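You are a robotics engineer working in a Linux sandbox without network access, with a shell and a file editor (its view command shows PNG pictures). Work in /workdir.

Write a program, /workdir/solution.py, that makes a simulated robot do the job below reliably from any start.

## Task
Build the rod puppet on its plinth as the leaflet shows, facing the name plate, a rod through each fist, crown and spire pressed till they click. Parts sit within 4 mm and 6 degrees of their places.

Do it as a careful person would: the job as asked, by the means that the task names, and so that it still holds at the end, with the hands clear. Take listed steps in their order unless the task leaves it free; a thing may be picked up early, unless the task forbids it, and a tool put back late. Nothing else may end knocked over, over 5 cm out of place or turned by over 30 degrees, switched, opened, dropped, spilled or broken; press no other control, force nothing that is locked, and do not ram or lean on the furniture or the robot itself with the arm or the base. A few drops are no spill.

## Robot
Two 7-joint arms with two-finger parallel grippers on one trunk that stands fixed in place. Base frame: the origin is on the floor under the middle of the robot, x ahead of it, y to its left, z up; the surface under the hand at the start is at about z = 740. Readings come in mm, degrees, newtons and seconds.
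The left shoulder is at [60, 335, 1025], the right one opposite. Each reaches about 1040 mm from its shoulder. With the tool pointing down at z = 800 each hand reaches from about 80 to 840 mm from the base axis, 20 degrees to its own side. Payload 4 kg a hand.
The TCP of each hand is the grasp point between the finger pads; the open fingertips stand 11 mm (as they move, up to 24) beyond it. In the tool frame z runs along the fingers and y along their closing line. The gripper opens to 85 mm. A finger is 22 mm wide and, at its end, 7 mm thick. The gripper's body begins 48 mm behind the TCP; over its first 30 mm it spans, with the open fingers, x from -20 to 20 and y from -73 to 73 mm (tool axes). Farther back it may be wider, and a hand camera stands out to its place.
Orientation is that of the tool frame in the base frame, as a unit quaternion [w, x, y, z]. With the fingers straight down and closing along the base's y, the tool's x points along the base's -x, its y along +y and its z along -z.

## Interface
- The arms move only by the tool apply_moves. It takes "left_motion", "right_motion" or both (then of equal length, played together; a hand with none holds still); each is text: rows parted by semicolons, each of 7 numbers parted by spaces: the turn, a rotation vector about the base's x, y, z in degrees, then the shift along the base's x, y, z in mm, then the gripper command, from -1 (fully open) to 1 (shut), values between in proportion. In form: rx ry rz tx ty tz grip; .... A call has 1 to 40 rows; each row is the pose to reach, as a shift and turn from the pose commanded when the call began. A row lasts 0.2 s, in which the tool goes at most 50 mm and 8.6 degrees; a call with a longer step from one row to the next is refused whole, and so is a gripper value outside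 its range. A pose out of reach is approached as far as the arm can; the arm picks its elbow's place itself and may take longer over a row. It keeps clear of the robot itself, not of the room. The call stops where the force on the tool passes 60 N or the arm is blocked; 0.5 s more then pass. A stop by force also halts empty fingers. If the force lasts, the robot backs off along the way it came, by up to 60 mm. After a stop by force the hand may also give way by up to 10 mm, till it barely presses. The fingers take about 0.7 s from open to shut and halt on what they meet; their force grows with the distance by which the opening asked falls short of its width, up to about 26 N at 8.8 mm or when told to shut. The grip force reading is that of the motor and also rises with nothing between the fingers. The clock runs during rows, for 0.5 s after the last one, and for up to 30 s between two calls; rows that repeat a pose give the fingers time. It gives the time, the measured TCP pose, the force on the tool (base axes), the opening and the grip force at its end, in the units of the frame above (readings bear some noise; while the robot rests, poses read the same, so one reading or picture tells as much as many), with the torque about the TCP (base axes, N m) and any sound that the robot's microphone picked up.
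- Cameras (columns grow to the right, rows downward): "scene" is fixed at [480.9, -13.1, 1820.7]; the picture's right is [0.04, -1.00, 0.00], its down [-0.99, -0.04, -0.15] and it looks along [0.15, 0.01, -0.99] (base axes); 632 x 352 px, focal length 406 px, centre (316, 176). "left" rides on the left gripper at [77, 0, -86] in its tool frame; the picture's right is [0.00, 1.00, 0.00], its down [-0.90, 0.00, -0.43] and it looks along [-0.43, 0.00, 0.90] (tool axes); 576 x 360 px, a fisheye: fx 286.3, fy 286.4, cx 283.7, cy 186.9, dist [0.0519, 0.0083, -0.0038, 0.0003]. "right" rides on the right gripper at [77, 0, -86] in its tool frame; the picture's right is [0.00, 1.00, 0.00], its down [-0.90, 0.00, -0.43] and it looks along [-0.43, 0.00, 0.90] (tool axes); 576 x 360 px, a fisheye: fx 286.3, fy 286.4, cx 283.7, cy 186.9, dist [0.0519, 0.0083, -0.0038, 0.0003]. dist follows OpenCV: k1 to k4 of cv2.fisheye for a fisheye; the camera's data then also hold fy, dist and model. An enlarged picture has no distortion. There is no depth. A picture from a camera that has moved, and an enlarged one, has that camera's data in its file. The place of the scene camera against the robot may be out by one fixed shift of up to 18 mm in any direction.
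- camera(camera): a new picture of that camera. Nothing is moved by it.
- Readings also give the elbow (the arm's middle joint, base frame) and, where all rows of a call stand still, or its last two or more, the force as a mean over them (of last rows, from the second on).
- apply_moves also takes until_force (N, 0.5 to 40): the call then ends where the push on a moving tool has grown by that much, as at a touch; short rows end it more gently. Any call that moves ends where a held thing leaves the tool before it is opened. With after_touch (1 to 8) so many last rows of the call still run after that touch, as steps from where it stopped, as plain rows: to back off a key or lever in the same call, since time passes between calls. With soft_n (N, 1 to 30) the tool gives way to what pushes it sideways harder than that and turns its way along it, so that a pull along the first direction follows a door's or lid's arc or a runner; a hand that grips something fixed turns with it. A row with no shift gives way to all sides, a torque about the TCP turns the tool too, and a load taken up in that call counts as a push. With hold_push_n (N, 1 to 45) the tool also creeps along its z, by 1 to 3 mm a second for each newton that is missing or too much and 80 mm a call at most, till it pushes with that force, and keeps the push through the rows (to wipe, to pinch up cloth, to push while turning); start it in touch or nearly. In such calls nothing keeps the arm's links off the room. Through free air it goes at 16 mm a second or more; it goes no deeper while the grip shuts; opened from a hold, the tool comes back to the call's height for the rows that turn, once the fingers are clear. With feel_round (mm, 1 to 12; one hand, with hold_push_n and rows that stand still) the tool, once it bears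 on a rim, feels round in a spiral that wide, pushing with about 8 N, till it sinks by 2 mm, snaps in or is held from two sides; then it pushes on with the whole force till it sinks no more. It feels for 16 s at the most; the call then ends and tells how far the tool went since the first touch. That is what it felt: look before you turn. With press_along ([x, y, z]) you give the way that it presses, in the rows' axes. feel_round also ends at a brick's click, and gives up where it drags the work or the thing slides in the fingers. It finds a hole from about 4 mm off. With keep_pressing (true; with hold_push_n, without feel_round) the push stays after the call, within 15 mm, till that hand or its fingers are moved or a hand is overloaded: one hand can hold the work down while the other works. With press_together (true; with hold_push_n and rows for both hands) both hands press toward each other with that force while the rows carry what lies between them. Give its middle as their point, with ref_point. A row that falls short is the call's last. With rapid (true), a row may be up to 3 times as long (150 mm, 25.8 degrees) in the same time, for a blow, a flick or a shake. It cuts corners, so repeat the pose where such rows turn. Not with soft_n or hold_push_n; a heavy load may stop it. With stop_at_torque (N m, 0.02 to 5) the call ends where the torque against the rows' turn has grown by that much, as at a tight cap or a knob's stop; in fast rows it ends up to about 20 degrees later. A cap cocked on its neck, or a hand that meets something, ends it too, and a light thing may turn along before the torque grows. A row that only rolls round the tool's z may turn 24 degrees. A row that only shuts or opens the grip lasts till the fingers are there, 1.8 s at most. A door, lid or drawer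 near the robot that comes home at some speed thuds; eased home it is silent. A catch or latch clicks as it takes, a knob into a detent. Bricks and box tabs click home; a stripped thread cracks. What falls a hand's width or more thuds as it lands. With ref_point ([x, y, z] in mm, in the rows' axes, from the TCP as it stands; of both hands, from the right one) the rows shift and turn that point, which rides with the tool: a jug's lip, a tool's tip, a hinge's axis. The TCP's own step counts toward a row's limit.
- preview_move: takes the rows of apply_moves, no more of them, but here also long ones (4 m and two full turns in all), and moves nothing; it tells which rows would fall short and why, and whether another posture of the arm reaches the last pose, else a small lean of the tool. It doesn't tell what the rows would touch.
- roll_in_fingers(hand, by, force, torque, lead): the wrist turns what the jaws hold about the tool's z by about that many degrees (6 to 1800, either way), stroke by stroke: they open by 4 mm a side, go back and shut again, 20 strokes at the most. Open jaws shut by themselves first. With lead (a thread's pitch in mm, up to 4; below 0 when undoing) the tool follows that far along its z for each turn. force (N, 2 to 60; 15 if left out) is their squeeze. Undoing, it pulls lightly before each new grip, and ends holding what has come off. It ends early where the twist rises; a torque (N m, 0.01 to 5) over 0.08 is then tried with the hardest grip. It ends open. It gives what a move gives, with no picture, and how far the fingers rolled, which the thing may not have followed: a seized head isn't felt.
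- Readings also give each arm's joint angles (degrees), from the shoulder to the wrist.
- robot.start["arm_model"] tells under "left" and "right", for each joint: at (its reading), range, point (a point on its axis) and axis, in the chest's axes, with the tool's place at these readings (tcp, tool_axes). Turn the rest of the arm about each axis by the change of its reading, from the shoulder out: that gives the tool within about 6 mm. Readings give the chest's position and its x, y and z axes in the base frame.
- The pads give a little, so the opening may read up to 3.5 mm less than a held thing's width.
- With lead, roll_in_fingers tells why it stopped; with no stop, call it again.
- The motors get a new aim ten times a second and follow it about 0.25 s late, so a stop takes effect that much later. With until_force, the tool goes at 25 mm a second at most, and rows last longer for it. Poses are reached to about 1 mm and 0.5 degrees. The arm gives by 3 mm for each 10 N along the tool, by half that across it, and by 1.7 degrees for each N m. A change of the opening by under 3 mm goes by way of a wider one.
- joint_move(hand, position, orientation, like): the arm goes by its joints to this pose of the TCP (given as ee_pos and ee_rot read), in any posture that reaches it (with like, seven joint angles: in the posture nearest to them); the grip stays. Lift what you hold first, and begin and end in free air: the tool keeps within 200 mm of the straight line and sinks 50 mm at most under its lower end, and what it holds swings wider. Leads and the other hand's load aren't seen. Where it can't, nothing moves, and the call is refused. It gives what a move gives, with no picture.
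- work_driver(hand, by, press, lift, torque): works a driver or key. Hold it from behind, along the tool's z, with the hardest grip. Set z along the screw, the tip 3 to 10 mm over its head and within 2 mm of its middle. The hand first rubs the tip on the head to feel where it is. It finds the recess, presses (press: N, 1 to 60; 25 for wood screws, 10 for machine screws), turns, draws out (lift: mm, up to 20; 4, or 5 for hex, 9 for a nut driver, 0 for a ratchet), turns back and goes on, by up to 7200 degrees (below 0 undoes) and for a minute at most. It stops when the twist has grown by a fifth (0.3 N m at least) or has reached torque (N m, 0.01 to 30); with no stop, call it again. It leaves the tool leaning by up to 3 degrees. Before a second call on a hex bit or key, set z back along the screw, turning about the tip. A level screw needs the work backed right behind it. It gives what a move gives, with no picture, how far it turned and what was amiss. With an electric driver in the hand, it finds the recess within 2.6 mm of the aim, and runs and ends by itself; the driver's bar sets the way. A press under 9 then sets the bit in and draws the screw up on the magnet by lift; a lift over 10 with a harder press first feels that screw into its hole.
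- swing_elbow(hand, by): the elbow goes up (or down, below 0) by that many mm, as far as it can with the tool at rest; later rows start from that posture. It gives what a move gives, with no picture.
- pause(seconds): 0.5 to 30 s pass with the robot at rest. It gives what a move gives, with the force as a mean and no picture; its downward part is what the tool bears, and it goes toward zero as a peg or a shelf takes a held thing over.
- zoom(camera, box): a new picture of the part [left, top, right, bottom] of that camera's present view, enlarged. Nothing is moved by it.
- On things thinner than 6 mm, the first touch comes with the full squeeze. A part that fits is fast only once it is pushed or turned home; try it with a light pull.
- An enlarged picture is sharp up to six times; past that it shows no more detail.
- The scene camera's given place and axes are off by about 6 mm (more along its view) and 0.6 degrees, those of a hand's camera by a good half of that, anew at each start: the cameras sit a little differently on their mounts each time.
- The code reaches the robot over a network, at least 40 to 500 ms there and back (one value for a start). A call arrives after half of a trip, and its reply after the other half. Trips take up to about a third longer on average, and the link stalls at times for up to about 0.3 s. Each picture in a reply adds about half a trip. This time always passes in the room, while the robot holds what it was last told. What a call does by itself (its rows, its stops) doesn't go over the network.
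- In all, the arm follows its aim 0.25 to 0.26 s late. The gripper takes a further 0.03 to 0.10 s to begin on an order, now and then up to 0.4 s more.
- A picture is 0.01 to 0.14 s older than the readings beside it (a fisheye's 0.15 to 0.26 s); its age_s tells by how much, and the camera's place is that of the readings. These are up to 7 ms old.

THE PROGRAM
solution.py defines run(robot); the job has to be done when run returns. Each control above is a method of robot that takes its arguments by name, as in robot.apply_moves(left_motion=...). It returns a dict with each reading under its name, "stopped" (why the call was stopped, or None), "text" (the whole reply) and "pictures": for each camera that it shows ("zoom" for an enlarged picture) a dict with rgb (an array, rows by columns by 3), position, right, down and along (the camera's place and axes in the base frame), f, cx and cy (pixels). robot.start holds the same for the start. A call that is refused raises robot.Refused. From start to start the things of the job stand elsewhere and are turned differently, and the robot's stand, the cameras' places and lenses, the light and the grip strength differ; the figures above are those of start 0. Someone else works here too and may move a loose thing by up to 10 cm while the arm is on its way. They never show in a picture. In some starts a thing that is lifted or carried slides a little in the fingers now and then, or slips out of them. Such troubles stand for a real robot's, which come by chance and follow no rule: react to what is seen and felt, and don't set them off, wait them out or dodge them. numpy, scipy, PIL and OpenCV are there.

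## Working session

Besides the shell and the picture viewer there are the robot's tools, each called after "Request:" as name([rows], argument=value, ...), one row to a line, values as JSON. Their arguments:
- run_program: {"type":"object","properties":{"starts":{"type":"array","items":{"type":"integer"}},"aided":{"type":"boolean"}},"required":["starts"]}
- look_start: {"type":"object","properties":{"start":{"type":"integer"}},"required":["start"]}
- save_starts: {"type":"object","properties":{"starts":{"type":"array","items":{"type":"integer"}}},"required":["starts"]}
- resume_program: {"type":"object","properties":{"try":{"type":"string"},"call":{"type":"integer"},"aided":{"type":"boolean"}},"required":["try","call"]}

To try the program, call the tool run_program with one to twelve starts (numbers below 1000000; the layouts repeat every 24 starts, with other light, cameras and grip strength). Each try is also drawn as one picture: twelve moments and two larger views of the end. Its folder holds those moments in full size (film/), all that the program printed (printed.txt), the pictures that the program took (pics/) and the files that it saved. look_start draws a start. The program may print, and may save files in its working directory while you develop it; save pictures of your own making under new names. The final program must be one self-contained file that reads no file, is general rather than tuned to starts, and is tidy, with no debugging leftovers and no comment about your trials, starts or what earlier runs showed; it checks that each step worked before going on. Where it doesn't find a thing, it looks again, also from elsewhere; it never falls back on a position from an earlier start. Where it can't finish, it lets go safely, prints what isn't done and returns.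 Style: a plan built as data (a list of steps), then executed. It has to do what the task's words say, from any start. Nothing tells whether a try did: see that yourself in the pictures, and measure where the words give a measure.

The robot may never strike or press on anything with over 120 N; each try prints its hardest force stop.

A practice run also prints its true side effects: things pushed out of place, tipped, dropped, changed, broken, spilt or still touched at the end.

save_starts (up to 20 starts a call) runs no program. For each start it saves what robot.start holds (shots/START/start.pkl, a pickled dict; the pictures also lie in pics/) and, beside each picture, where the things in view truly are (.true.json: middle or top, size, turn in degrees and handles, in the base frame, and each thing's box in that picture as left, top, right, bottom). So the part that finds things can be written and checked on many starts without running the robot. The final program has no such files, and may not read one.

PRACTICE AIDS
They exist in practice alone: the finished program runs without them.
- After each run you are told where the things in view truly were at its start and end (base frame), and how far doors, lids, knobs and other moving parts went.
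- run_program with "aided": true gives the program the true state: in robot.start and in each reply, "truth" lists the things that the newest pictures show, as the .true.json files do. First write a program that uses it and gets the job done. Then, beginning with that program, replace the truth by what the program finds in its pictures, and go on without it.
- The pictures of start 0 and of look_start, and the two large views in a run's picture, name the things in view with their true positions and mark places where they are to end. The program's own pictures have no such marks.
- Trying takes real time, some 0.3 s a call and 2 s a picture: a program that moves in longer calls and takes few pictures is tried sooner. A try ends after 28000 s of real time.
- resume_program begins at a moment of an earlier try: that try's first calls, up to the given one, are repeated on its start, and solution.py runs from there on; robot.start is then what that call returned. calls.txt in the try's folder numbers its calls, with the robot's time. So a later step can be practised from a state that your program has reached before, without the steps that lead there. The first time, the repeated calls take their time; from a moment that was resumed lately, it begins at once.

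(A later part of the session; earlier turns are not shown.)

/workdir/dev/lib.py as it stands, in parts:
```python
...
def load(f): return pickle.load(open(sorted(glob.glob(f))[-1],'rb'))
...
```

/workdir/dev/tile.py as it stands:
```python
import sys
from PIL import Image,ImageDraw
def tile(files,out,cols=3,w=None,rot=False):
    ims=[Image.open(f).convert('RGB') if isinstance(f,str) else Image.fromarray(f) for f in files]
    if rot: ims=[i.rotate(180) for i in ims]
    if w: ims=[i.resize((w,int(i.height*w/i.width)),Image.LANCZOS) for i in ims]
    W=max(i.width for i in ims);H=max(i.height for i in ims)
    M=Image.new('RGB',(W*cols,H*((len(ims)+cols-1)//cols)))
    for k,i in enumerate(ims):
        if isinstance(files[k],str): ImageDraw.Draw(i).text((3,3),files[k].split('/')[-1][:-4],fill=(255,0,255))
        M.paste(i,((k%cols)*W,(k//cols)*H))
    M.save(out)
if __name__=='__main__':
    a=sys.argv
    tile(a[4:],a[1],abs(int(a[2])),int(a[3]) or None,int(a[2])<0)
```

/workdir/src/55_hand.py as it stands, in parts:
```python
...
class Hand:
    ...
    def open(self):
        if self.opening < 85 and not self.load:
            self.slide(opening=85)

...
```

```bash
cd /workdir; cat src/95_work.py
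```

```text
# -------------------------------------------------------------------------------------------- work

HOVER, NEAR, ENTRY = 25.0, 5.0, 6.0
HANDOVER_COST, ATTEMPTS = 6.0, 7
TOUCH, CLICK_FORCES = 4.0, (15, 25, 38)
SIGHTLINES = heading(np.arange(-120, 121, 20)[:, None], [-15, -30, -45, -60]).reshape(-1, 3)
MEETING_SPOTS = [(540, 0, 1060), (520, 110, 1000), (520, -110, 1000), (560, 0, 1150)]
TAPS = [(0, 0, 0), (0, 0, 0), (1.4, 0, 0), (-1.4, 0, 0), (0, 1.4, 0), (0, -1.4, 0)]


def in_hand(hand, scale=1.0):
    """How far a load may sit otherwise in the fingers than it is thought to."""
    arm = hand.load.centre - hand.tool[:3, 3]
    return scale * spread([2.5, 1.2, 2.5], np.array([4, 5, 4]) * min(1, 60 / (norm(arm) + 1)), hand.tool[:3, :3], arm)


def offset(shape, T, seat):
    """How far a part at this pose is from a seat, in mm and degrees."""
    turn = angle(T[:3, 2], seat[:3, 2]) if shape.round else gap(T, seat)[1]
    return norm(place(T, shape.centre) - place(seat, shape.centre)), turn


class Builder:
    """Carries out the steps of the plan."""

    def __init__(self, robot):
        self.robot = robot
        self.scene = Scene(robot, [Body(step.name, step.shape) for step in PLAN])
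        self.hands, self.plinth = self.scene.hands, self.scene.plinth
        self.bodies = {body.name: body for body in self.scene.things}
        self.rng = np.random.default_rng(0)
        self.doubts = 0

    def seat(self, step):
        return self.plinth.pose @ step.seat

    def others(self, *bodies):
        return [b for b in self.scene.known if b not in bodies]

    def varied(self, costs):
        """The costs, shaken the more the oftener the present step has gone wrong."""
        return costs + min(self.doubts, 3) * self.rng.random(np.shape(costs))

    # Choosing hands and grasps

    def placings(self, step, hand, tools, widths):
        return place_ways(hand, step.shape, self.seat(step), step.rise + HOVER, tools, widths,
                          self.others(self.bodies[step.name]))

    def takings(self, step, hand, most=60):
        """The best grasps with which a hand could fit a part: tool poses, openings and costs."""
        tools, widths, costs = grasps(step.shape)
        costs = costs + self.placings(step, hand, tools, widths)[1].min(1)
        turns = spins(step.shape)[::3]
        best = np.repeat(shortlist(tools, costs, most // min(len(turns), 4)), len(turns))
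        return np.tile(turns, (len(best) // len(turns), 1, 1)) @ tools[best], widths[best], costs[best]

    def lift(self, step, part):
        """How far a part has to be raised to come free."""
        return max(LIFT, step.rise + HOVER) if norm((part.pose - self.seat(step))[:2, 3]) < 10 else LIFT

    def pickings(self, step):
        """The hand and the part with which a step goes best; the ways to pick it, their openings and costs."""
        tools, widths, own = grasps(step.shape)
        parts = [p for p in self.scene.loose if p.shape is step.shape]
        if not parts:
            raise Lost(f"the {step.name} wasn't found")
        offers = []
        for part, hand in itertools.product(parts, self.hands):
            ways, costs = pick_ways(hand, part, self.lift(step, part), tools, widths, self.scene.known)
            rows = np.flatnonzero(np.isfinite(costs.min(1)))
            if len(rows):
                onward = self.placings(step, hand, tools[rows], widths[rows])[1].min(1)
                offers.append((hand, part, rows, ways[rows], costs[rows] + self.varied(own[rows, None]), onward))
        direct = min([np.min(costs.min(1) + onward) for *_, costs, onward in offers], default=0)
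        takings = {}
        for hand, _, rows, _, costs, onward in offers:
            if costs.min() + HANDOVER_COST + 3 < direct:
                if hand not in takings:
                    takings[hand] = self.takings(step, hand.other)
                for i in shortlist(tools[rows], costs.min(1), 25):
                    shared = sharing_costs(tools[rows[i]], widths[rows[i]], *takings[hand][:2]) + takings[hand][2]
                    onward[i] = min(onward[i], HANDOVER_COST + shared.min(initial=np.inf), 60)
        offers = [(hand, part, ways.reshape(-1, 3, 4, 4), np.repeat(widths[rows], ways.shape[1]),
                   (costs + onward[:, None]).ravel()) for hand, part, rows, ways, costs, onward in offers]
        if not any(np.isfinite(offer[-1]).any() for offer in offers):
            raise Lost(f"no hand can pick up the {step.name}")
        return min(offers, key=lambda offer: offer[-1].min())

    # The second hand as an eye

    @staticmethod
    def best_way(hand, ways, costs):
        """The number of the way that a hand would take, and its spheres along it."""
        for best, _, spheres in hand.choices(ways, costs, 2.0):
            return best, spheres
        raise NoWay(f"the {hand.side} hand finds no clear way")

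    def watch(self, hand, sights, spheres, rival, rivalry=3.0):
        """Puts a hand clear of the other's spheres along its way, where its camera has a good view of
        some bodies, each given with a point that matters, across the view of a rival eye."""
        focus = np.mean([point for _, point in sights], 0)
        busy = spheres.reshape(-1, 4) + [0, 0, 0, 45]
        solids = self.others(hand.other.load, *(body for body, _ in sights))
        patches = []
        for body, point in sights:
            points, normals = place(body.pose, body.shape.surface[0][:1500]), body.shape.surface[1][:1500]
            near = np.argsort(norm(points - point, axis=1))[:300:5]
            patches.append((points[near], normals[near] @ body.pose[:3, :3].T))

        def blindness(eye):
            cost = rivalry * abs(unit(focus - rival) @ unit(focus - eye))
            for points, normals in patches:
                facing = np.sum(normals * unit(eye - points), 1) > 0.2
                cost += 6 * np.mean(np.r_[hidden((points + 3 * normals)[facing], eye, solids, spheres[0]), 1])
            return cost + abs(angle(eye - focus, Z) - 60) / 25 + norm(focus - eye) / 250

        poses = hand.viewpoints(focus, SIGHTLINES, [330, 430])
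        costs = np.repeat(self.varied([blindness(eye) for eye in (poses @ hand.camera.mount)[::12, :3, 3]]), 12)
        eye, sight = hand.camera.pose[:3, 3], hand.camera.pose[:3, :3] @ rot(X * 14) @ Z
        if angle(focus - eye, sight) < 17 and apart(hand.spheres(), busy) > 0 and not self.doubts:
            poses, costs = np.concatenate([poses, hand.tool[None]]), np.r_[costs, blindness(eye) - 1.5]
        hand.open()
        hand.go(poses[:, None], costs, 15, busy)

    # Taking hold

    def grip(self, hand, part, grasp, width):
        """From a little way back, closes the fingers on a part."""
        way = backed(part.pose @ grasp, [40, 20, 8, 0])
        if finger_room(way[None], width + FINGER_PLAY, self.others(part))[0] < 0:
            raise Trouble(f"the fingers have no room at the {part.name}")
        hand.slide(way[0], width + FINGER_PLAY, step=12, settle=3)
        hand.slide(way[2], step=4, settle=0, until_force=5)
        hand.slide(shifted(way[3], (hand.aim - hand.tool)[:3, 3]), step=2, until_force=5)
        if gap(hand.tool, way[3])[0] > 3:
            hand.slide(way[0], step=8)
            raise Lost(f"the fingers met something on their way to the {part.name}")
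        hand.slide(opening=0)
        if not max(width - 5, EMPTY) < hand.width < width + 3:
            hand.slide(opening=max(width, hand.width) + FINGER_PLAY, settle=3)
            hand.slide(way[0], step=8)
            raise Lost(f"the fingers didn't close on the {part.name}")
        hand.load, hand.hold = part, inv(hand.tool) @ part.pose

    def pick(self, step):
        """Picks up a part for the step, and tells which hand has it."""
        hand, found, ways, widths, costs = self.pickings(step)
        part = self.bodies[step.name]
        part.pose, found.pose = found.pose, part.pose
        hand.open()
        best, spheres = self.best_way(hand, ways, costs)
        self.watch(hand.other, [(part, part.centre)], spheres, (ways[best, 0] @ hand.camera.mount)[:3, 3])
        if not self.doubts:
            near = [b for b in self.scene.loose if norm((b.centre - part.centre)[:2]) < 230]
            for body in self.scene.missed(self.scene.pictures(extent(*near)), near):
                raise Lost(f"the {body.name} isn't where it was")
        best = hand.go(ways, costs)
        grasp, lift = inv(part.pose) @ ways[best, 1], self.lift(step, part)
        views = self.scene.pictures(extent(part, margin=12))
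        if (self.scene.locate({part: spread([2.5, 2.5, 1.5], [2, 2, 3])}, views)[part].match < SEEN_WELL
                or self.scene.missed(views, [part])):
            part.pose = None
            raise Lost(f"the {step.name} isn't where it was")
        self.grip(hand, part, grasp, widths[best])
        hand.slide(shifted(hand.aim, lift * Z), step=6)
        return hand

    def hand_over(self, step, giver):
        """Passes the part to the other hand in a grasp with which that can fit it."""
        taker, part = giver.other, giver.load
        tools, widths, costs = self.takings(step, taker)
        costs = self.varied(costs + sharing_costs(inv(giver.hold), giver.width, tools, widths))
        rows = np.argsort(costs)[:min(10, np.isfinite(costs).sum())]
        if not len(rows):
            raise Stuck(f"neither hand can fit the {step.name} as it is held")
        tools, widths, costs = tools[rows], widths[rows], costs[rows]
        pointings = heading(-giver.chain.outward * np.array([[20], [45], [70], [95]]), [10, -15, -40, -65]).reshape(-1, 1, 3)
        turns = axes_from(pointings, np.cross(pointings, Z)) @ rot(Z * np.arange(0, 360, 30.0)[:, None])
        gives = backed(pose(np.reshape(MEETING_SPOTS, (-1, 1, 3)), turns.reshape(-1, 3, 3)).reshape(-1, 4, 4), [0, BACK_OFF])
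        effort = giver.efforts(gives)[0].min(1)
        gives = gives[np.argsort(effort)[:300]]
        takes = backed(gives[:, :1] @ giver.hold @ tools, [BACK_OFF, 0])
        totals = np.array([taker.efforts(ways)[0].min(1) for ways in takes]) + costs
        totals[clearance(moved(takes[:, :, 0], gripper(85)), self.others(part)) < 15] = np.inf
        busy = self.best_way(giver, gives, totals.min(1))[1].reshape(-1, 4) + [0, 0, 0, 35]
        taker.open()
        if apart(taker.spheres(), busy) < 0:
            self.scene.park(taker, busy)
        meeting = giver.go(gives, totals.min(1), 25)
        best = taker.go(takes[meeting, :, :1], totals[meeting], 3)
        if self.scene.locate({part: in_hand(giver)}, self.scene.pictures(extent(part, margin=12)))[part].match < SEEN_WELL:
            raise Trouble(f"the {step.name} can't be made out in the fingers")
        if np.isinf(sharing_costs(inv(giver.hold), giver.width, tools[[best]], widths[[best]], 1)[0]):
            raise Trouble(f"the {step.name} has slid in the fingers")
        self.grip(taker, part, tools[best], widths[best])
        giver.let_go()
        return taker

    def set_down(self, hand):
        """Lays the load on a free spot of the table."""
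        part, shape = hand.load, hand.load.shape
        spots = SPOTS[::5, ::5].reshape(-1, 3) + Z * (TABLE_Z + 10)
        spots = spots[Evidence([], [], self.scene.table).overhang(spots) < -shape.radius - 40]
        spots = spots[clearance(spots[:, None], self.others(part), 200.0, False) > shape.radius + 25]
        if not len(spots):
            raise NoWay(f"there is no room to lay the {part.name} down")
        turns = rot(Z * self.rng.uniform(0, 360, (1500, 1))) @ np.tile(rests(shape), (5, 1, 1))
        places = spots[self.rng.integers(len(spots), size=len(turns))] - turns @ shape.centre
        places[:, 2] = TABLE_Z - (turns[:, 2] @ shape.cloud.T).min(1)
        at = pose(places, turns) @ inv(hand.hold)
        ways = np.stack([shifted(at, 45 * Z), at, backed(at, [BACK_OFF])[:, 0]], 1)
        costs = way_costs(hand, ways, [0, 20], [0, 20, BACK_OFF], np.full(len(ways), hand.width), self.others(part))
        self.scene.park(hand.other, hand.spheres())
        best = hand.go(ways, costs)
        hand.slide(shifted(ways[best, 1], 12 * Z), step=4, until_force=TOUCH)
        hand.slide(shifted(hand.aim, -20 * Z), step=1, until_force=TOUCH)
        hand.let_go()

    # Fitting a part

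    def entry(self, step, mate):
        """The pose at which the part's tip just meets its mate as that stands now."""
        met = mate.pose @ inv(SEATS[mate.name]) @ shifted(step.seat, step.through[mate.name] * Z)
        spun = self.bodies[step.name].pose if step.shape.round else self.seat(step)
        return met if step.tenon else pose(met[:3, 3], rot(swing(spun[:3, 2], Z)) @ spun[:3, :3])

    def goal(self, step, mate):
        """The pose at which the part sits in its mate, with the mate drawn straight as far as it is loose."""
        T, seat = self.entry(step, mate) @ pose(-step.through[mate.name] * Z), self.seat(step)
        if step.tenon:
            return turned(T, Z * rotvec(seat[:3, :3] @ T[:3, :3].T)[2], mate.pose[:3, 3])
        return T if step.clicks else shifted(T, (seat - T)[:3, 3] * [1, 1, 0])

    def sight(self, step, hand, mate, scale, earlier=()):
        """Measures the load against its mate.  Gives the views and the doubt that is left, in mm."""
        part, gate = hand.load, place(self.entry(step, mate), step.tip)
        views = [*earlier, *self.scene.pictures(extent(part, mate, self.plinth),
                                                np.vstack([box_round(p, 32, 70) for p in (gate, place(part.pose, step.tip))]))]
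        spreads = {part: in_hand(hand, scale), mate: scale * spread([2, 2, 1.5], [1.5, 1.5, 3]),
                   self.plinth: spread(1.5 * scale, [0.1, 0.1, 0.5 * scale])}
        fits = self.scene.locate(spreads, views)
        for body in (part, mate):
            if fits[body].match < SEEN_WELL and fits[body].length > 30:
                raise (Trouble if body is part else Lost)(f"the {body.name} can't be made out")
        errors = fits[part].errors_at(place(part.pose, step.tip)) - fits[mate].errors_at(gate)
        return views, norm(errors[:2], 2)

    def line_up(self, step, hand, mate, twice):
        """Brings the load's tip close over the place where it enters the mate."""
        for scale, height in ((1, HOVER / 2), (0.6, NEAR), (0.4, NEAR), (0.4, NEAR)):
            views, doubt = self.sight(step, hand, mate, scale)
            wanted = self.entry(step, mate) @ pose(height * Z)
            if norm((place(wanted, step.tip) - place(hand.load.pose, step.tip))[:2]) < 2 and gap(wanted, hand.load.pose)[1] < 2:
                break
            hand.carry(wanted, step=2.5, until_force=TOUCH)
        if doubt > 0.45 or twice:
            sights = [(body, place(self.entry(step, mate), step.tip)) for body in (hand.load, mate)]
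            with contextlib.suppress(NoWay):
                self.watch(hand.other, sights, hand.spheres(loaded=False)[None], hand.other.camera.pose[:3, 3], 9)
                self.sight(step, hand, mate, 0.7, views)
        hand.carry(self.entry(step, mate) @ pose(NEAR * Z), step=2, until_force=TOUCH)

    def lower(self, hand, target, step, idle, slack=1.0):
        """Lowers the load to a pose, giving way to what pushes it aside.  Tells whether it came within
        the slack of it, and by how much it gave way."""
        give = np.zeros(3)
        for _ in range(6):
            stopped = hand.carry(shifted(target, give), step=step, until_force=TOUCH)["stopped"]
            if not stopped or hand.load.pose[2, 3] - target[2, 3] < slack:
                return True, give
            hand.rest()
            side = (hand.force - idle) * [1, 1, 0]
            if norm(side) < 1 or norm(give) > 4:
                break
            give = give + unit(side) * np.clip(0.2 * norm(side), 0.6, 1.5)
            hand.slide(shifted(hand.aim, 0.5 * Z + unit(side) * 0.6), step=1)
            step = min(step, 2)
        return False, give

    def enter(self, step, hand, mate):
        """Gets the load's tip into the mate; gives the force on the free hand and how far it was led aside."""
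        for attempt, tap in enumerate(np.array(TAPS)):
            if attempt < 2:
                self.line_up(step, hand, mate, attempt == 1)
            entry = shifted(self.entry(step, mate), tap)
            hand.carry(entry @ pose(2 * Z), step=1, until_force=TOUCH)
            hand.rest()
            idle, depth = hand.force, 4 if step.clicks else ENTRY
            done, give = self.lower(hand, entry @ pose(-depth * Z), 0.7, idle)
            if done:
                return idle, tap + give
            hand.carry(entry @ pose(NEAR * Z), step=2)
        raise Trouble(f"the {step.name} doesn't go into the {mate.name}")

    def press(self, step, hand, goal):
        """Presses the load home till it clicks."""
        for force in CLICK_FORCES:
            reply = hand.carry(shifted(goal, -(3 + 0.3 * force) * Z), step=0.8, until_force=force)
            hand.slide(pose(hand.tool[:3, 3] + 2 * Z, hand.aim[:3, :3]), step=2)
            if "click" in reply["text"]:
                return
        raise Trouble(f"the {step.name} didn't click")

    def insert(self, step, hand):
        """Lowers the load from over its seat, through all its mates, until it rests."""
        heights = [rise + HOVER / 2 for rise in step.through.values()][1:] + [0]
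        for name, height in zip(step.through, heights):
            mate = self.bodies[name]
            idle, give = self.enter(step, hand, mate)
            goal = shifted(self.goal(step, mate), give * (name == "plinth" or step.tenon or step.clicks))
            if step.clicks:
                return self.press(step, hand, goal)
            if hand.load.pose[2, 3] - goal[2, 3] > height + 12:
                done, give = self.lower(hand, shifted(goal, (height or 7) * Z), 4, idle, 5)
                goal = shifted(goal, give)
            if not height and not self.lower(hand, shifted(goal, -1.5 * Z), 0.7, idle, 3.5)[0]:
                self.sight(step, hand, mate, 1)
                if hand.load.pose[2, 3] - self.goal(step, mate)[2, 3] > 2:
                    raise Trouble(f"the {step.name} sticks above its seat")

    def fit_part(self, step, hand):
        """Carries the load to the puppet, fits it and lets go."""
        part = hand.load
        ways, costs = (v[0] for v in self.placings(step, hand, inv(hand.hold)[None], [hand.width]))
        best, spheres = self.best_way(hand, ways, costs := self.varied(costs))
        there = Body(part.name, part.shape, ways[best, 0] @ hand.hold)
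        sights = [(there, place(there.pose, step.tip))]
        sights += [(self.bodies[name], place(self.seat(step), step.tip + rise * Z)) for name, rise in step.through.items()]
        self.watch(hand.other, sights, spheres[:, :len(hand.spheres(loaded=False))], (ways[best, 0] @ hand.camera.mount)[:3, 3])
        top = ways[hand.go(ways, costs), 0, 2, 3]
        try:
            self.insert(step, hand)
        except Trouble:
            if hand.load:
                hand.slide(shifted(hand.aim, Z * max(top - hand.aim[2, 3], 0)), step=5, until_force=10)
            else:
                hand.slide(opening=30, settle=2)
                hand.slide(backed(hand.aim, [BACK_OFF])[0], step=5, until_force=8)
            raise
        hand.let_go()

    def sits(self, step, tolerance=(3.5, 5)):
        """Whether a part stands within tolerance of its seat."""
        part = self.bodies[step.name]
        return part.pose is not None and np.all(np.less(offset(step.shape, part.pose, self.seat(step)), tolerance))

    def check(self, step):
        """Looks whether the part that was let go sits in its place."""
        part, mate = self.bodies[step.name], self.bodies[next(iter(step.through))]
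        views = self.scene.pictures(extent(part, mate, self.plinth), extent(part, margin=20))
        spreads = {part: spread(1.5, [2, 2, 2]), mate: spread(1.5, [1, 1, 2.5]), self.plinth: spread(1.5, [0.1, 0.1, 0.5])}
        if self.scene.locate(spreads, views)[part].match < SEEN_WELL or not self.sits(step, (7, 9)):
            raise Lost(f"the {step.name} doesn't sit in its place")

    def attempt(self, step):
        hand = next((h for h in self.hands if h.load), None) or self.pick(step)
        for _ in range(2):
            if self.placings(step, hand, inv(hand.hold)[None], [hand.width])[1].min() < 14 + 3 * self.doubts:
                break
            hand = self.hand_over(step, hand)
        self.fit_part(step, hand)
        self.check(step)

    def carry_out(self, step):
        """Does one step; after a trouble it looks again and tries another way."""
        lost, stuck = self.plinth.pose is None, False
        for self.doubts in range(ATTEMPTS):
            try:
                for hand in self.hands:
                    if hand.load and (stuck or self.doubts == 4):
                        self.set_down(hand)
                        lost = True
                    hand.open()
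                if lost:
                    self.scene.survey([(step.shape, step.seat)])
                    if self.sits(step, (7, 9)) and not step.clicks and not any(h.load for h in self.hands):
                        break
                lost = stuck = False
                self.attempt(step)
                break
            except (Trouble, self.robot.Refused) as trouble:
                print(f"{step.name}: {trouble}")
                lost, stuck = lost or isinstance(trouble, Lost), isinstance(trouble, Stuck)
        else:
            raise Trouble(f"the {step.name} couldn't be fitted")
        self.scene.built.append(self.bodies[step.name])

    def stand_clear(self):
        """Lays down what is still held and takes both hands away."""
        for hand in sorted(self.hands, key=lambda h: h.load is None):
            with contextlib.suppress(Trouble, self.robot.Refused):
                if hand.load:
                    self.set_down(hand)
                self.scene.park(hand)


def run(robot):
    builder = Builder(robot)
    try:
        for step in PLAN:
            builder.carry_out(step)
    except Trouble as trouble:
        print(f"Stopped, as {trouble}.  Not done:", ", ".join(step.name for step in PLAN[len(builder.scene.built):]))
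    builder.stand_clear()
```

```bash
cd /workdir; cat dev/lib.py dev/common.py dev/fake.py
```

```text
import os;os.environ["OMP_NUM_THREADS"]=os.environ["OPENBLAS_NUM_THREADS"]="1"
import glob,pickle,time,sys,json
sys.path.insert(0,'/workdir/dev')
from tile import tile
exec(compile(''.join(open(f).read() for f in sorted(glob.glob('/workdir/src/*.py'))),'/workdir/dev/all.py','exec'))
open('/workdir/dev/all.py','w').write(''.join(open(f).read() for f in sorted(glob.glob('/workdir/src/*.py'))))
def load(f): return pickle.load(open(sorted(glob.glob(f))[-1],'rb'))
def overlay(view,bodies,others=(),s=1,rot180=False,crop=None):
    im=cv2.resize(view.rgb,None,fx=s,fy=s,interpolation=cv2.INTER_CUBIC)
    for b in bodies:
        P=outline(b,view,[*bodies,*others],count=300)[0]
        if not len(P): continue
        for u,v in (view.project(P)+.5)*s-.5:
            if 0<=u<im.shape[1] and 0<=v<im.shape[0]: cv2.circle(im,(int(u*16),int(v*16)),14,(0,255,255),-1,cv2.LINE_AA,4)
    return np.ascontiguousarray(im[::-1,::-1]) if rot180 else im
class Cam0:
    def __init__(s,name,c=np.eye(4)): s.name=name;s.correction=c;s.hand=name!='scene'
def unpack(d,cams=None):
    p=dict(d['picture']);p['rgb']=cv2.imdecode(p['rgb'],1)
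    c=cams[d['camera']] if cams else Cam0(d['camera'],d['correction'])
    v=View(p,c,d['screens'].astype(float));v.tag=d.get('tag');v.truth=d.get('truth');v.d=d;return v
def survey(s):
    cams={n:Cam0(n) for n in('left','right','scene')}
    V=[unpack(d,cams) for d in load(f'runs/*_start{s}/survey.pkl')['views']]
    for c in cams.values(): Camera.balance(c,V)
    return V,cams

NAMES={'puppet plinth':'PLINTH','centre rod':'CENTRE_ROD','carved skirt':'SKIRT','carved belt':'BELT','painted torso':'TORSO','gilt back wing':'WING','gilt collar':'COLLAR','white-faced head':'HEAD','upper arm':'UPPER_ARM','forearm':'FOREARM','hand rod':'HAND_ROD','gilt crown':'CROWN','crown spire':'SPIRE'}
def true_list(V):
    seen={}
    for v in V:
        for x in v.truth or []:
            if x['name'] in NAMES: seen[x['name']+str(x['centre'])]=x
    return list(seen.values())
def true_body(x):
    S=globals()[NAMES[x['name']]];R=rot(Z*(x['yaw']+(0 if x['name']=='upper armX' else 0)))
    return Body(x['name'],S,pose(np.array(x['centre'])-R@S.centre,R))
SURV=[0,3,9,10,12,14,15,17,19]
np.set_printoptions(suppress=True,linewidth=200,precision=2)
def whiskers(view,bodies,others=(),s=2,gain=10,size=None,rot180=False,gam=.75):
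    """residuals drawn gain times too long"""
    im=cv2.resize((255*(view.rgb/255.)**gam).astype('u1'),None,fx=s,fy=s,interpolation=cv2.INTER_CUBIC);allp=[]
    for b in bodies:
        p=Probe(b,view,[*bodies,*others],1.5)
        if not len(p.points): continue
        o,t=p.peaks(.6);allp.append(p.pixels)
        for a,c,w in list(zip((p.pixels+.5)*s-.5,p.across*o[:,None]*s*gain,t))[::2]:
            A=tuple((a*16).astype(int).tolist())
            if w>.3 and gain: cv2.line(im,A,tuple(((a+c)*16).astype(int).tolist()),(255,0,255),1,cv2.LINE_AA,4)
            cv2.circle(im,A,16,(0,255,255) if w>.3 else (255,0,0),-1,cv2.LINE_AA,4)
    if allp:
        q=np.vstack(allp)*s;m=(q.min(0)+q.max(0))/2;h=max(q.max(0)-q.min(0))/2*1.15+6
        im=cv2.getRectSubPix(im,(int(2*h),int(2*h)),tuple(m.tolist()))
    if size: im=cv2.resize(im,(size,size),interpolation=cv2.INTER_AREA)
    return np.ascontiguousarray(im[::-1,::-1]) if rot180 else im
def survey2(s):
    V,cams=survey(s);d=pickle.load(open('/workdir/dev/survey_poses.pkl','rb'))[s]
    for n,c in cams.items(): c.correction=d['cams'][n]
    for v in V: v.pose=v.given@v.camera.correction
    return V,cams,[Body(n,globals()[NAMES[n]],T) for n,T in d['bodies']]
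from scipy.optimize import least_squares
def triangulate(views,pix,x0=(800,0,800)):
    return least_squares(lambda P:np.concatenate([v.project(P)-np.array(p) for v,p in zip(views,pix)]),np.array(x0,float)).x
def true_trays(T):
    g=lambda n:[x for x in T if x['name']==n]
    r=g('centre rod')[0];R=rot(Z*r['yaw']);a=Body('body tray',BODY_TRAY,pose(np.r_[r['centre'][:2],740]-R@[85,42,0],R))
    h=g('hand rod');R=rot(Z*h[0]['yaw']);c=np.mean([x['centre'][:2] for x in h],0)
    return [a,Body('limb tray',LIMB_TRAY,pose(np.r_[c,740]-R@[-52.5,62,0],R))]

def label_image(c):
    col={BLUE:(0,90,255),WOOD:(255,170,110),RED:(255,0,0),GOLD:(255,255,0),GREEN:(0,200,0),WHITE:(255,255,255),BLACK:(20,20,20),BROWN:(120,50,0),CANE:(255,0,255)}
    im=np.zeros(c.shape+(3,));n=np.zeros(c.shape+(1,))
    for k,v in col.items(): m=c&k>0;im[m]+=v;n[m]+=1
    im=im/np.maximum(n,1);im[n[...,0]==0]=(0,255,255);im[c==0]=128;return im.astype('u1')
def rundir(s): return sorted(glob.glob(f'/workdir/runs/*_start{s}'))[-1]
SHAPES={**{s.name:s.shape for s in PLAN},'plinth':PLINTH,'leaflet':LEAFLET,'limb tray':LIMB_TRAY,'body tray':BODY_TRAY}
def scene_cams(run):
    """cameras with colour tables from the recorded survey"""
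    cams={n:Cam0(n) for n in('left','right')};V=[unpack(d,cams) for vs in pickle.load(open(run+'/visits.pkl','rb'))['visits'] for d in vs]
    for c in cams.values(): Camera.balance(c,V)
    return cams,V
def get_look(run,n,cams):
    d=pickle.load(open(f'{run}/looks/{n:03}.pkl','rb'))
    for v in d['views']: cams[v['camera']].correction=v['correction']
    V=[unpack(v,cams) for v in d['views']];B={k:Body(k,SHAPES[k],T) for k,T in d['before'].items()}
    return V,B,d
def rectify(view,T,u=X,v=Z,o=(0,0,0),box=(-50,50,-16,96),k=7,grid=10,body=None,gam=.8):
    """the view on a plane of a frame, with a mm grid"""
    a,b=np.meshgrid(np.arange(box[0],box[1],1/k),np.arange(box[3],box[2],-1/k));P=place(T,(np.array(o)+a[...,None]*u+b[...,None]*v).reshape(-1,3))
    im=cv2.remap((255*(view.rgb/255.)**gam).astype('u1'),view.project(P).reshape(*a.shape,2).astype('f4'),None,cv2.INTER_CUBIC);g=im.copy()
    for x in range(-300,300,grid):
        c=int((x-box[0])*k);cv2.line(g,(c,0),(c,9999),(255,255,255),1);cv2.putText(im,str(x),(c+2,12),0,.4,(255,0,255))
        c=int((box[3]-x)*k);cv2.line(g,(0,c),(9999,c),(255,255,255),1);cv2.putText(im,str(x),(2,c-2),0,.4,(255,0,255))
    im=cv2.addWeighted(im,.75,g,.25,0)
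    if body is not None:
        P=outline(body,view,[body])[0];e=place(inv(T),view.eye)-o;P=place(inv(T),P)-o;n=np.cross(u,v);P=e+(P-e)*((e@n)/((e-P)@n))[:,None]
        for x,y in zip((P@u-box[0])*k,(box[3]-P@v)*k): cv2.circle(im,(int(x*16),int(y*16)),16,(0,255,255),-1,cv2.LINE_AA,4)
    return im

import pickle, time, os, json
class Spy:
    def __init__(s, robot):
        s._r = robot; s.start = robot.start; s.Refused = robot.Refused; s.log = open('log.txt', 'w'); s.n = 0; s.t = 0; s.last_truth = None
    def note(s, *a):
        print('   #', *a, file=s.log, flush=True)
    def __getattr__(s, name):
        f = getattr(s._r, name)
        def g(**k):
            d = {a: (v if not a.endswith('motion') else f"{v.count(';')+1}r " + v.split(';')[-1]) if a not in ('position', 'like', 'orientation') else np.round(v, 0 if a != 'orientation' else 2).tolist() for a, v in k.items()}
            try: r = f(**k)
            except s.Refused as e:
                print('REFUSED', name, d, e, file=s.log, flush=True); raise
            s.n += 1; s.t = r.get('time_s', s.t)
            side = k.get('hand') or next((a[:-7] for a in k if a.endswith('motion')), None)
            out = {a[len(side) + 1:]: r[a] for a in r if side and a in (side + '_ee_pos', side + '_force', side + '_width')}
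            if name == 'joint_move': out['dq'] = round(abs(np.array(r[side + '_joint angles']) - k['like']).max())
            extra = {a: r[a] for a in r if not a.startswith(('left_', 'right_', 'chest')) and 'joints allow' not in a and a not in ('text', 'pictures', 'time_s', 'truth') and r[a]}
            print(s.n, f'{s.t:.0f}s', name, *d.values(), '->', *out.values(), extra or '', file=s.log, flush=True)
            if r.get('truth'):
                t = r['truth']; s.last_truth = t['things'] if isinstance(t, dict) else t
            return r
        return g
def pack(v, **extra):
    p = dict(v.lens); p['rgb'] = cv2.imencode('.png', v.rgb)[1]
    return dict(picture=p, camera=v.camera.hand.side, screens=v.screens.astype('f4'), correction=v.camera.correction, **extra)

class Looks:
    """records every Scene.look"""
    def __init__(s, robot):
        s.n = 0; plain = Scene.look; os.makedirs('looks', exist_ok=True)
        def look(scene, spreads, points=None):
            global fit
            real = fit; rec = {}
            def spy(sp, views, others=()):
                rec.update(views=[pack(v) for v in views], before={b.name: b.pose for b in others}, spreads={b.name: r for b, r in sp.items()}, tools={h.side: h.tool for h in scene.hands})
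                return real(sp, views, others)
            fit = spy
            try: out = plain(scene, spreads, points)
            finally: fit = real
            rec.update(after={b.name: b.pose for b in spreads}, truth=getattr(robot, 'last_truth', None)); s.n += 1
            pickle.dump(rec, open(f'looks/{s.n:03}.pkl', 'wb'))
            robot.note(f'look {s.n}:', *[f"{b.name} m={f.match:.2f} L={f.length:.0f} d={np.round(b.centre - place(rec['before'][b.name], b.shape.centre), 1)} r={np.round(rotvec(b.pose[:3, :3] @ rec['before'][b.name][:3, :3].T), 1)};" for b, f in out.items()])
            return out
        Scene.look = look

def record_surveys(robot):
    plain = Scene._pictures; out = []
    def visit(*a):
        V = plain(*a); out.append([pack(v) for v in V]); pickle.dump(dict(visits=out, truth=robot.last_truth), open('visits.pkl', 'wb')); return V
    Scene._pictures = staticmethod(visit)
    bid = Scene._bid
    def spy(scene, evidence, body, hints, lying):
        q, T = bid(scene, evidence, body, hints, lying)
        if q < .6 and (hints is None or hints): robot.note('bid', body.name, 'hint' if hints else 'lying' if lying else 'standing', round(q, 2), T if T is None else T[:3, 3].round())
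        return q, T
    Scene._bid = spy
# kinematic stand-in for the robot, to try planning offline
from lib import *
class Fake:
    class Refused(Exception): pass
    def __init__(s,n):
        s.start=load(f'shots/{n}/start.pkl');s.r=dict(s.start);s.ch={k:Chain(s.start['arm_model'][k],np.array(s.start['chest position'])) for k in('left','right')};s.r['truth']=[1];s.r['time_s']=0;s.moves=0;s.grip=None
    def set(s,side,T,q):
        x,y,z,w=Rotation.from_matrix(T[:3,:3]).as_quat();s.r={**s.r,side+'_ee_pos':T[:3,3].round(1).tolist(),side+'_ee_rot':[w,x,y,z],side+'_joint angles':list(q)}
    def joint_move(s,hand,position,orientation,like):
        w,x,y,z=orientation;s.r['time_s']+=1+abs(np.array(like)-s.r[hand+'_joint angles']).max()/18;s.moves+=1
        s.set(hand,pose(position,Rotation.from_quat([x,y,z,w]).as_matrix()),like);return s.r
    def pause(s,seconds):return s.r
    def camera(s,camera):return s.r
    def zoom(s,camera,box):return {**s.r,'pictures':{'zoom':s.start['pictures'][camera]}}
    def apply_moves(s,**k):
        side=next(a[:-7] for a in k if a.endswith('motion'));rows=k[side+'_motion'].split(';');r=np.array(rows[-1].split(),float)
        w,x,y,z=s.r[side+'_ee_rot'];T=pose(np.array(s.r[side+'_ee_pos'])+r[3:6],rot(r[:3])@Rotation.from_quat([x,y,z,w]).as_matrix())
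        Q=s.ch[side].postures(T);q=Q[norm(Q-s.r[side+'_joint angles'],axis=1).argmin()];s.set(side,T,q);s.r['time_s']+=.2*len(rows)+.5
        o=42.5*(1-r[6]);s.r[side+'_width']=o if o>0 else (s.r[side+'_width'] if s.shut(side) else s.r[side+'_width']-FINGER_PLAY);s.r[side+'_shut']=o==0
        return s.r
    def shut(s,side): return s.r.get(side+'_shut')
```

```bash
cd /workdir; ls runs | tail -8; ls runs/015_start9; python3 - <<'E'
import json,glob
f=sorted(glob.glob('shots/9/pics/*scene*.true.json'))[0]
d=json.load(open(f))
t=d['things'] if isinstance(d,dict) else d
print(type(d), d.keys() if isinstance(d,dict) else '')
for x in t: print(x)
E
head -5 runs/015_start9/calls.txt; tail -3 runs/015_start9/log.txt | cut -c1-300; free -m; nproc
```

```text
012_start19
012_start9
013_start19
013_start9
014_start19
014_start9
015_start5
015_start9
calls.txt
film.png
log.txt
looks
printed.txt
scene.pkl
shown.pkl
solution.py
visits.pkl
<class 'dict'> dict_keys(['time_s', 'things'])
{'name': 'puppet plinth', 'centre': [710.0, -63.0, 755.0], 'size': [196.0, 132.0, 30.0], 'yaw': -100.0, 'tilt': 0, 'foot_top_z': [740.0, 770.0], 'box': [270, 112, 348, 174]}
{'name': 'centre rod', 'centre': [819.0, 116.0, 872.0], 'size': [10.0, 10.0, 224.0], 'yaw': -103.0, 'tilt': 0, 'foot_top_z': [760.0, 984.0], 'box': [214, 101, 235, 134]}
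{'name': 'carved skirt', 'centre': [608.0, 113.0, 787.0], 'size': [68.0, 68.0, 95.0], 'yaw': -87.0, 'tilt': 0, 'foot_top_z': [740.0, 835.0], 'box': [256, 188, 281, 213]}
{'name': 'carved belt', 'centre': [514.0, -41.0, 747.0], 'size': [42.0, 42.0, 14.0], 'yaw': -121.0, 'tilt': 0, 'foot_top_z': [740.0, 754.0], 'box': [325, 199, 341, 214]}
{'name': 'painted torso', 'centre': [785.0, 273.0, 790.0], 'size': [76.0, 52.0, 60.0], 'yaw': -103.0, 'tilt': 0, 'foot_top_z': [760.0, 820.0], 'box': [181, 157, 198, 165]}
{'name': 'gilt back wing', 'centre': [853.0, 262.0, 799.0], 'size': [90.0, 8.0, 106.0], 'yaw': -103.0, 'tilt': 0, 'foot_top_z': [746.0, 852.0], 'box': [163, 136, 196, 151]}
{'name': 'gilt collar', 'centre': [578.0, 297.0, 746.0], 'size': [34.0, 34.0, 11.0], 'yaw': 46.0, 'tilt': 0, 'foot_top_z': [740.0, 751.0]}
{'name': 'white-faced head', 'centre': [746.0, 175.0, 793.0], 'size': [39.0, 50.0, 66.0], 'yaw': -103.0, 'tilt': 0, 'foot_top_z': [760.0, 826.0], 'box': [217, 154, 233, 170]}
{'name': 'upper arm', 'centre': [760.0, -448.0, 795.0], 'size': [60.0, 17.0, 57.0], 'yaw': -111.0, 'tilt': 3, 'foot_top_z': [765.0, 825.0], 'box': [410, 63, 426, 76]}
{'name': 'forearm', 'centre': [743.0, -286.0, 776.0], 'size': [18.0, 74.0, 27.0], 'yaw': -111.0, 'tilt': 3, 'foot_top_z': [761.0, 792.0], 'box': [368, 86, 376, 110]}
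{'name': 'hand rod', 'centre': [828.0, -319.0, 860.0], 'size': [13.0, 13.0, 201.0], 'yaw': -111.0, 'tilt': 0, 'foot_top_z': [760.0, 961.0], 'box': [368, 31, 380, 68]}
{'name': 'upper arm', 'centre': [685.0, -419.0, 795.0], 'size': [60.0, 17.0, 57.0], 'yaw': -111.0, 'tilt': 3, 'foot_top_z': [765.0, 825.0], 'box': [414, 87, 430, 100]}
{'name': 'forearm', 'centre': [721.0, -342.0, 776.0], 'size': [18.0, 74.0, 27.0], 'yaw': -111.0, 'tilt': 3, 'foot_top_z': [761.0, 792.0], 'box': [388, 84, 396, 108]}
{'name': 'hand rod', 'centre': [805.0, -379.0, 860.0], 'size': [13.0, 13.0, 201.0], 'yaw': -111.0, 'tilt': 0, 'foot_top_z': [760.0, 961.0], 'box': [389, 28, 405, 66]}
{'name': 'gilt crown', 'centre': [483.0, -125.0, 760.0], 'size': [42.0, 42.0, 39.0], 'yaw': 54.0, 'tilt': 0, 'foot_top_z': [740.0, 779.0], 'box': [357, 195, 372, 211]}
{'name': 'crown spire', 'centre': [547.0, -341.0, 756.0], 'size': [18.0, 18.0, 32.0], 'yaw': 126.0, 'tilt': 0, 'foot_top_z': [740.0, 772.0], 'box': [415, 147, 423, 155]}
1 2.5 s joint_move
2 4.6 s joint_move
3 5.7 s pause
4 5.8 s camera
5 7.8 s joint_move
174 421s zoom right [238, 74, 324, 157] -> 
175 421s zoom left [233, 164, 341, 305] -> 
   # TROUBLE the left hand finds no clear way
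               total        used        free      shared  buff/cache   available
Mem:            3987         247        3842          13          42        3739
Swap:              0           0           0
2
```

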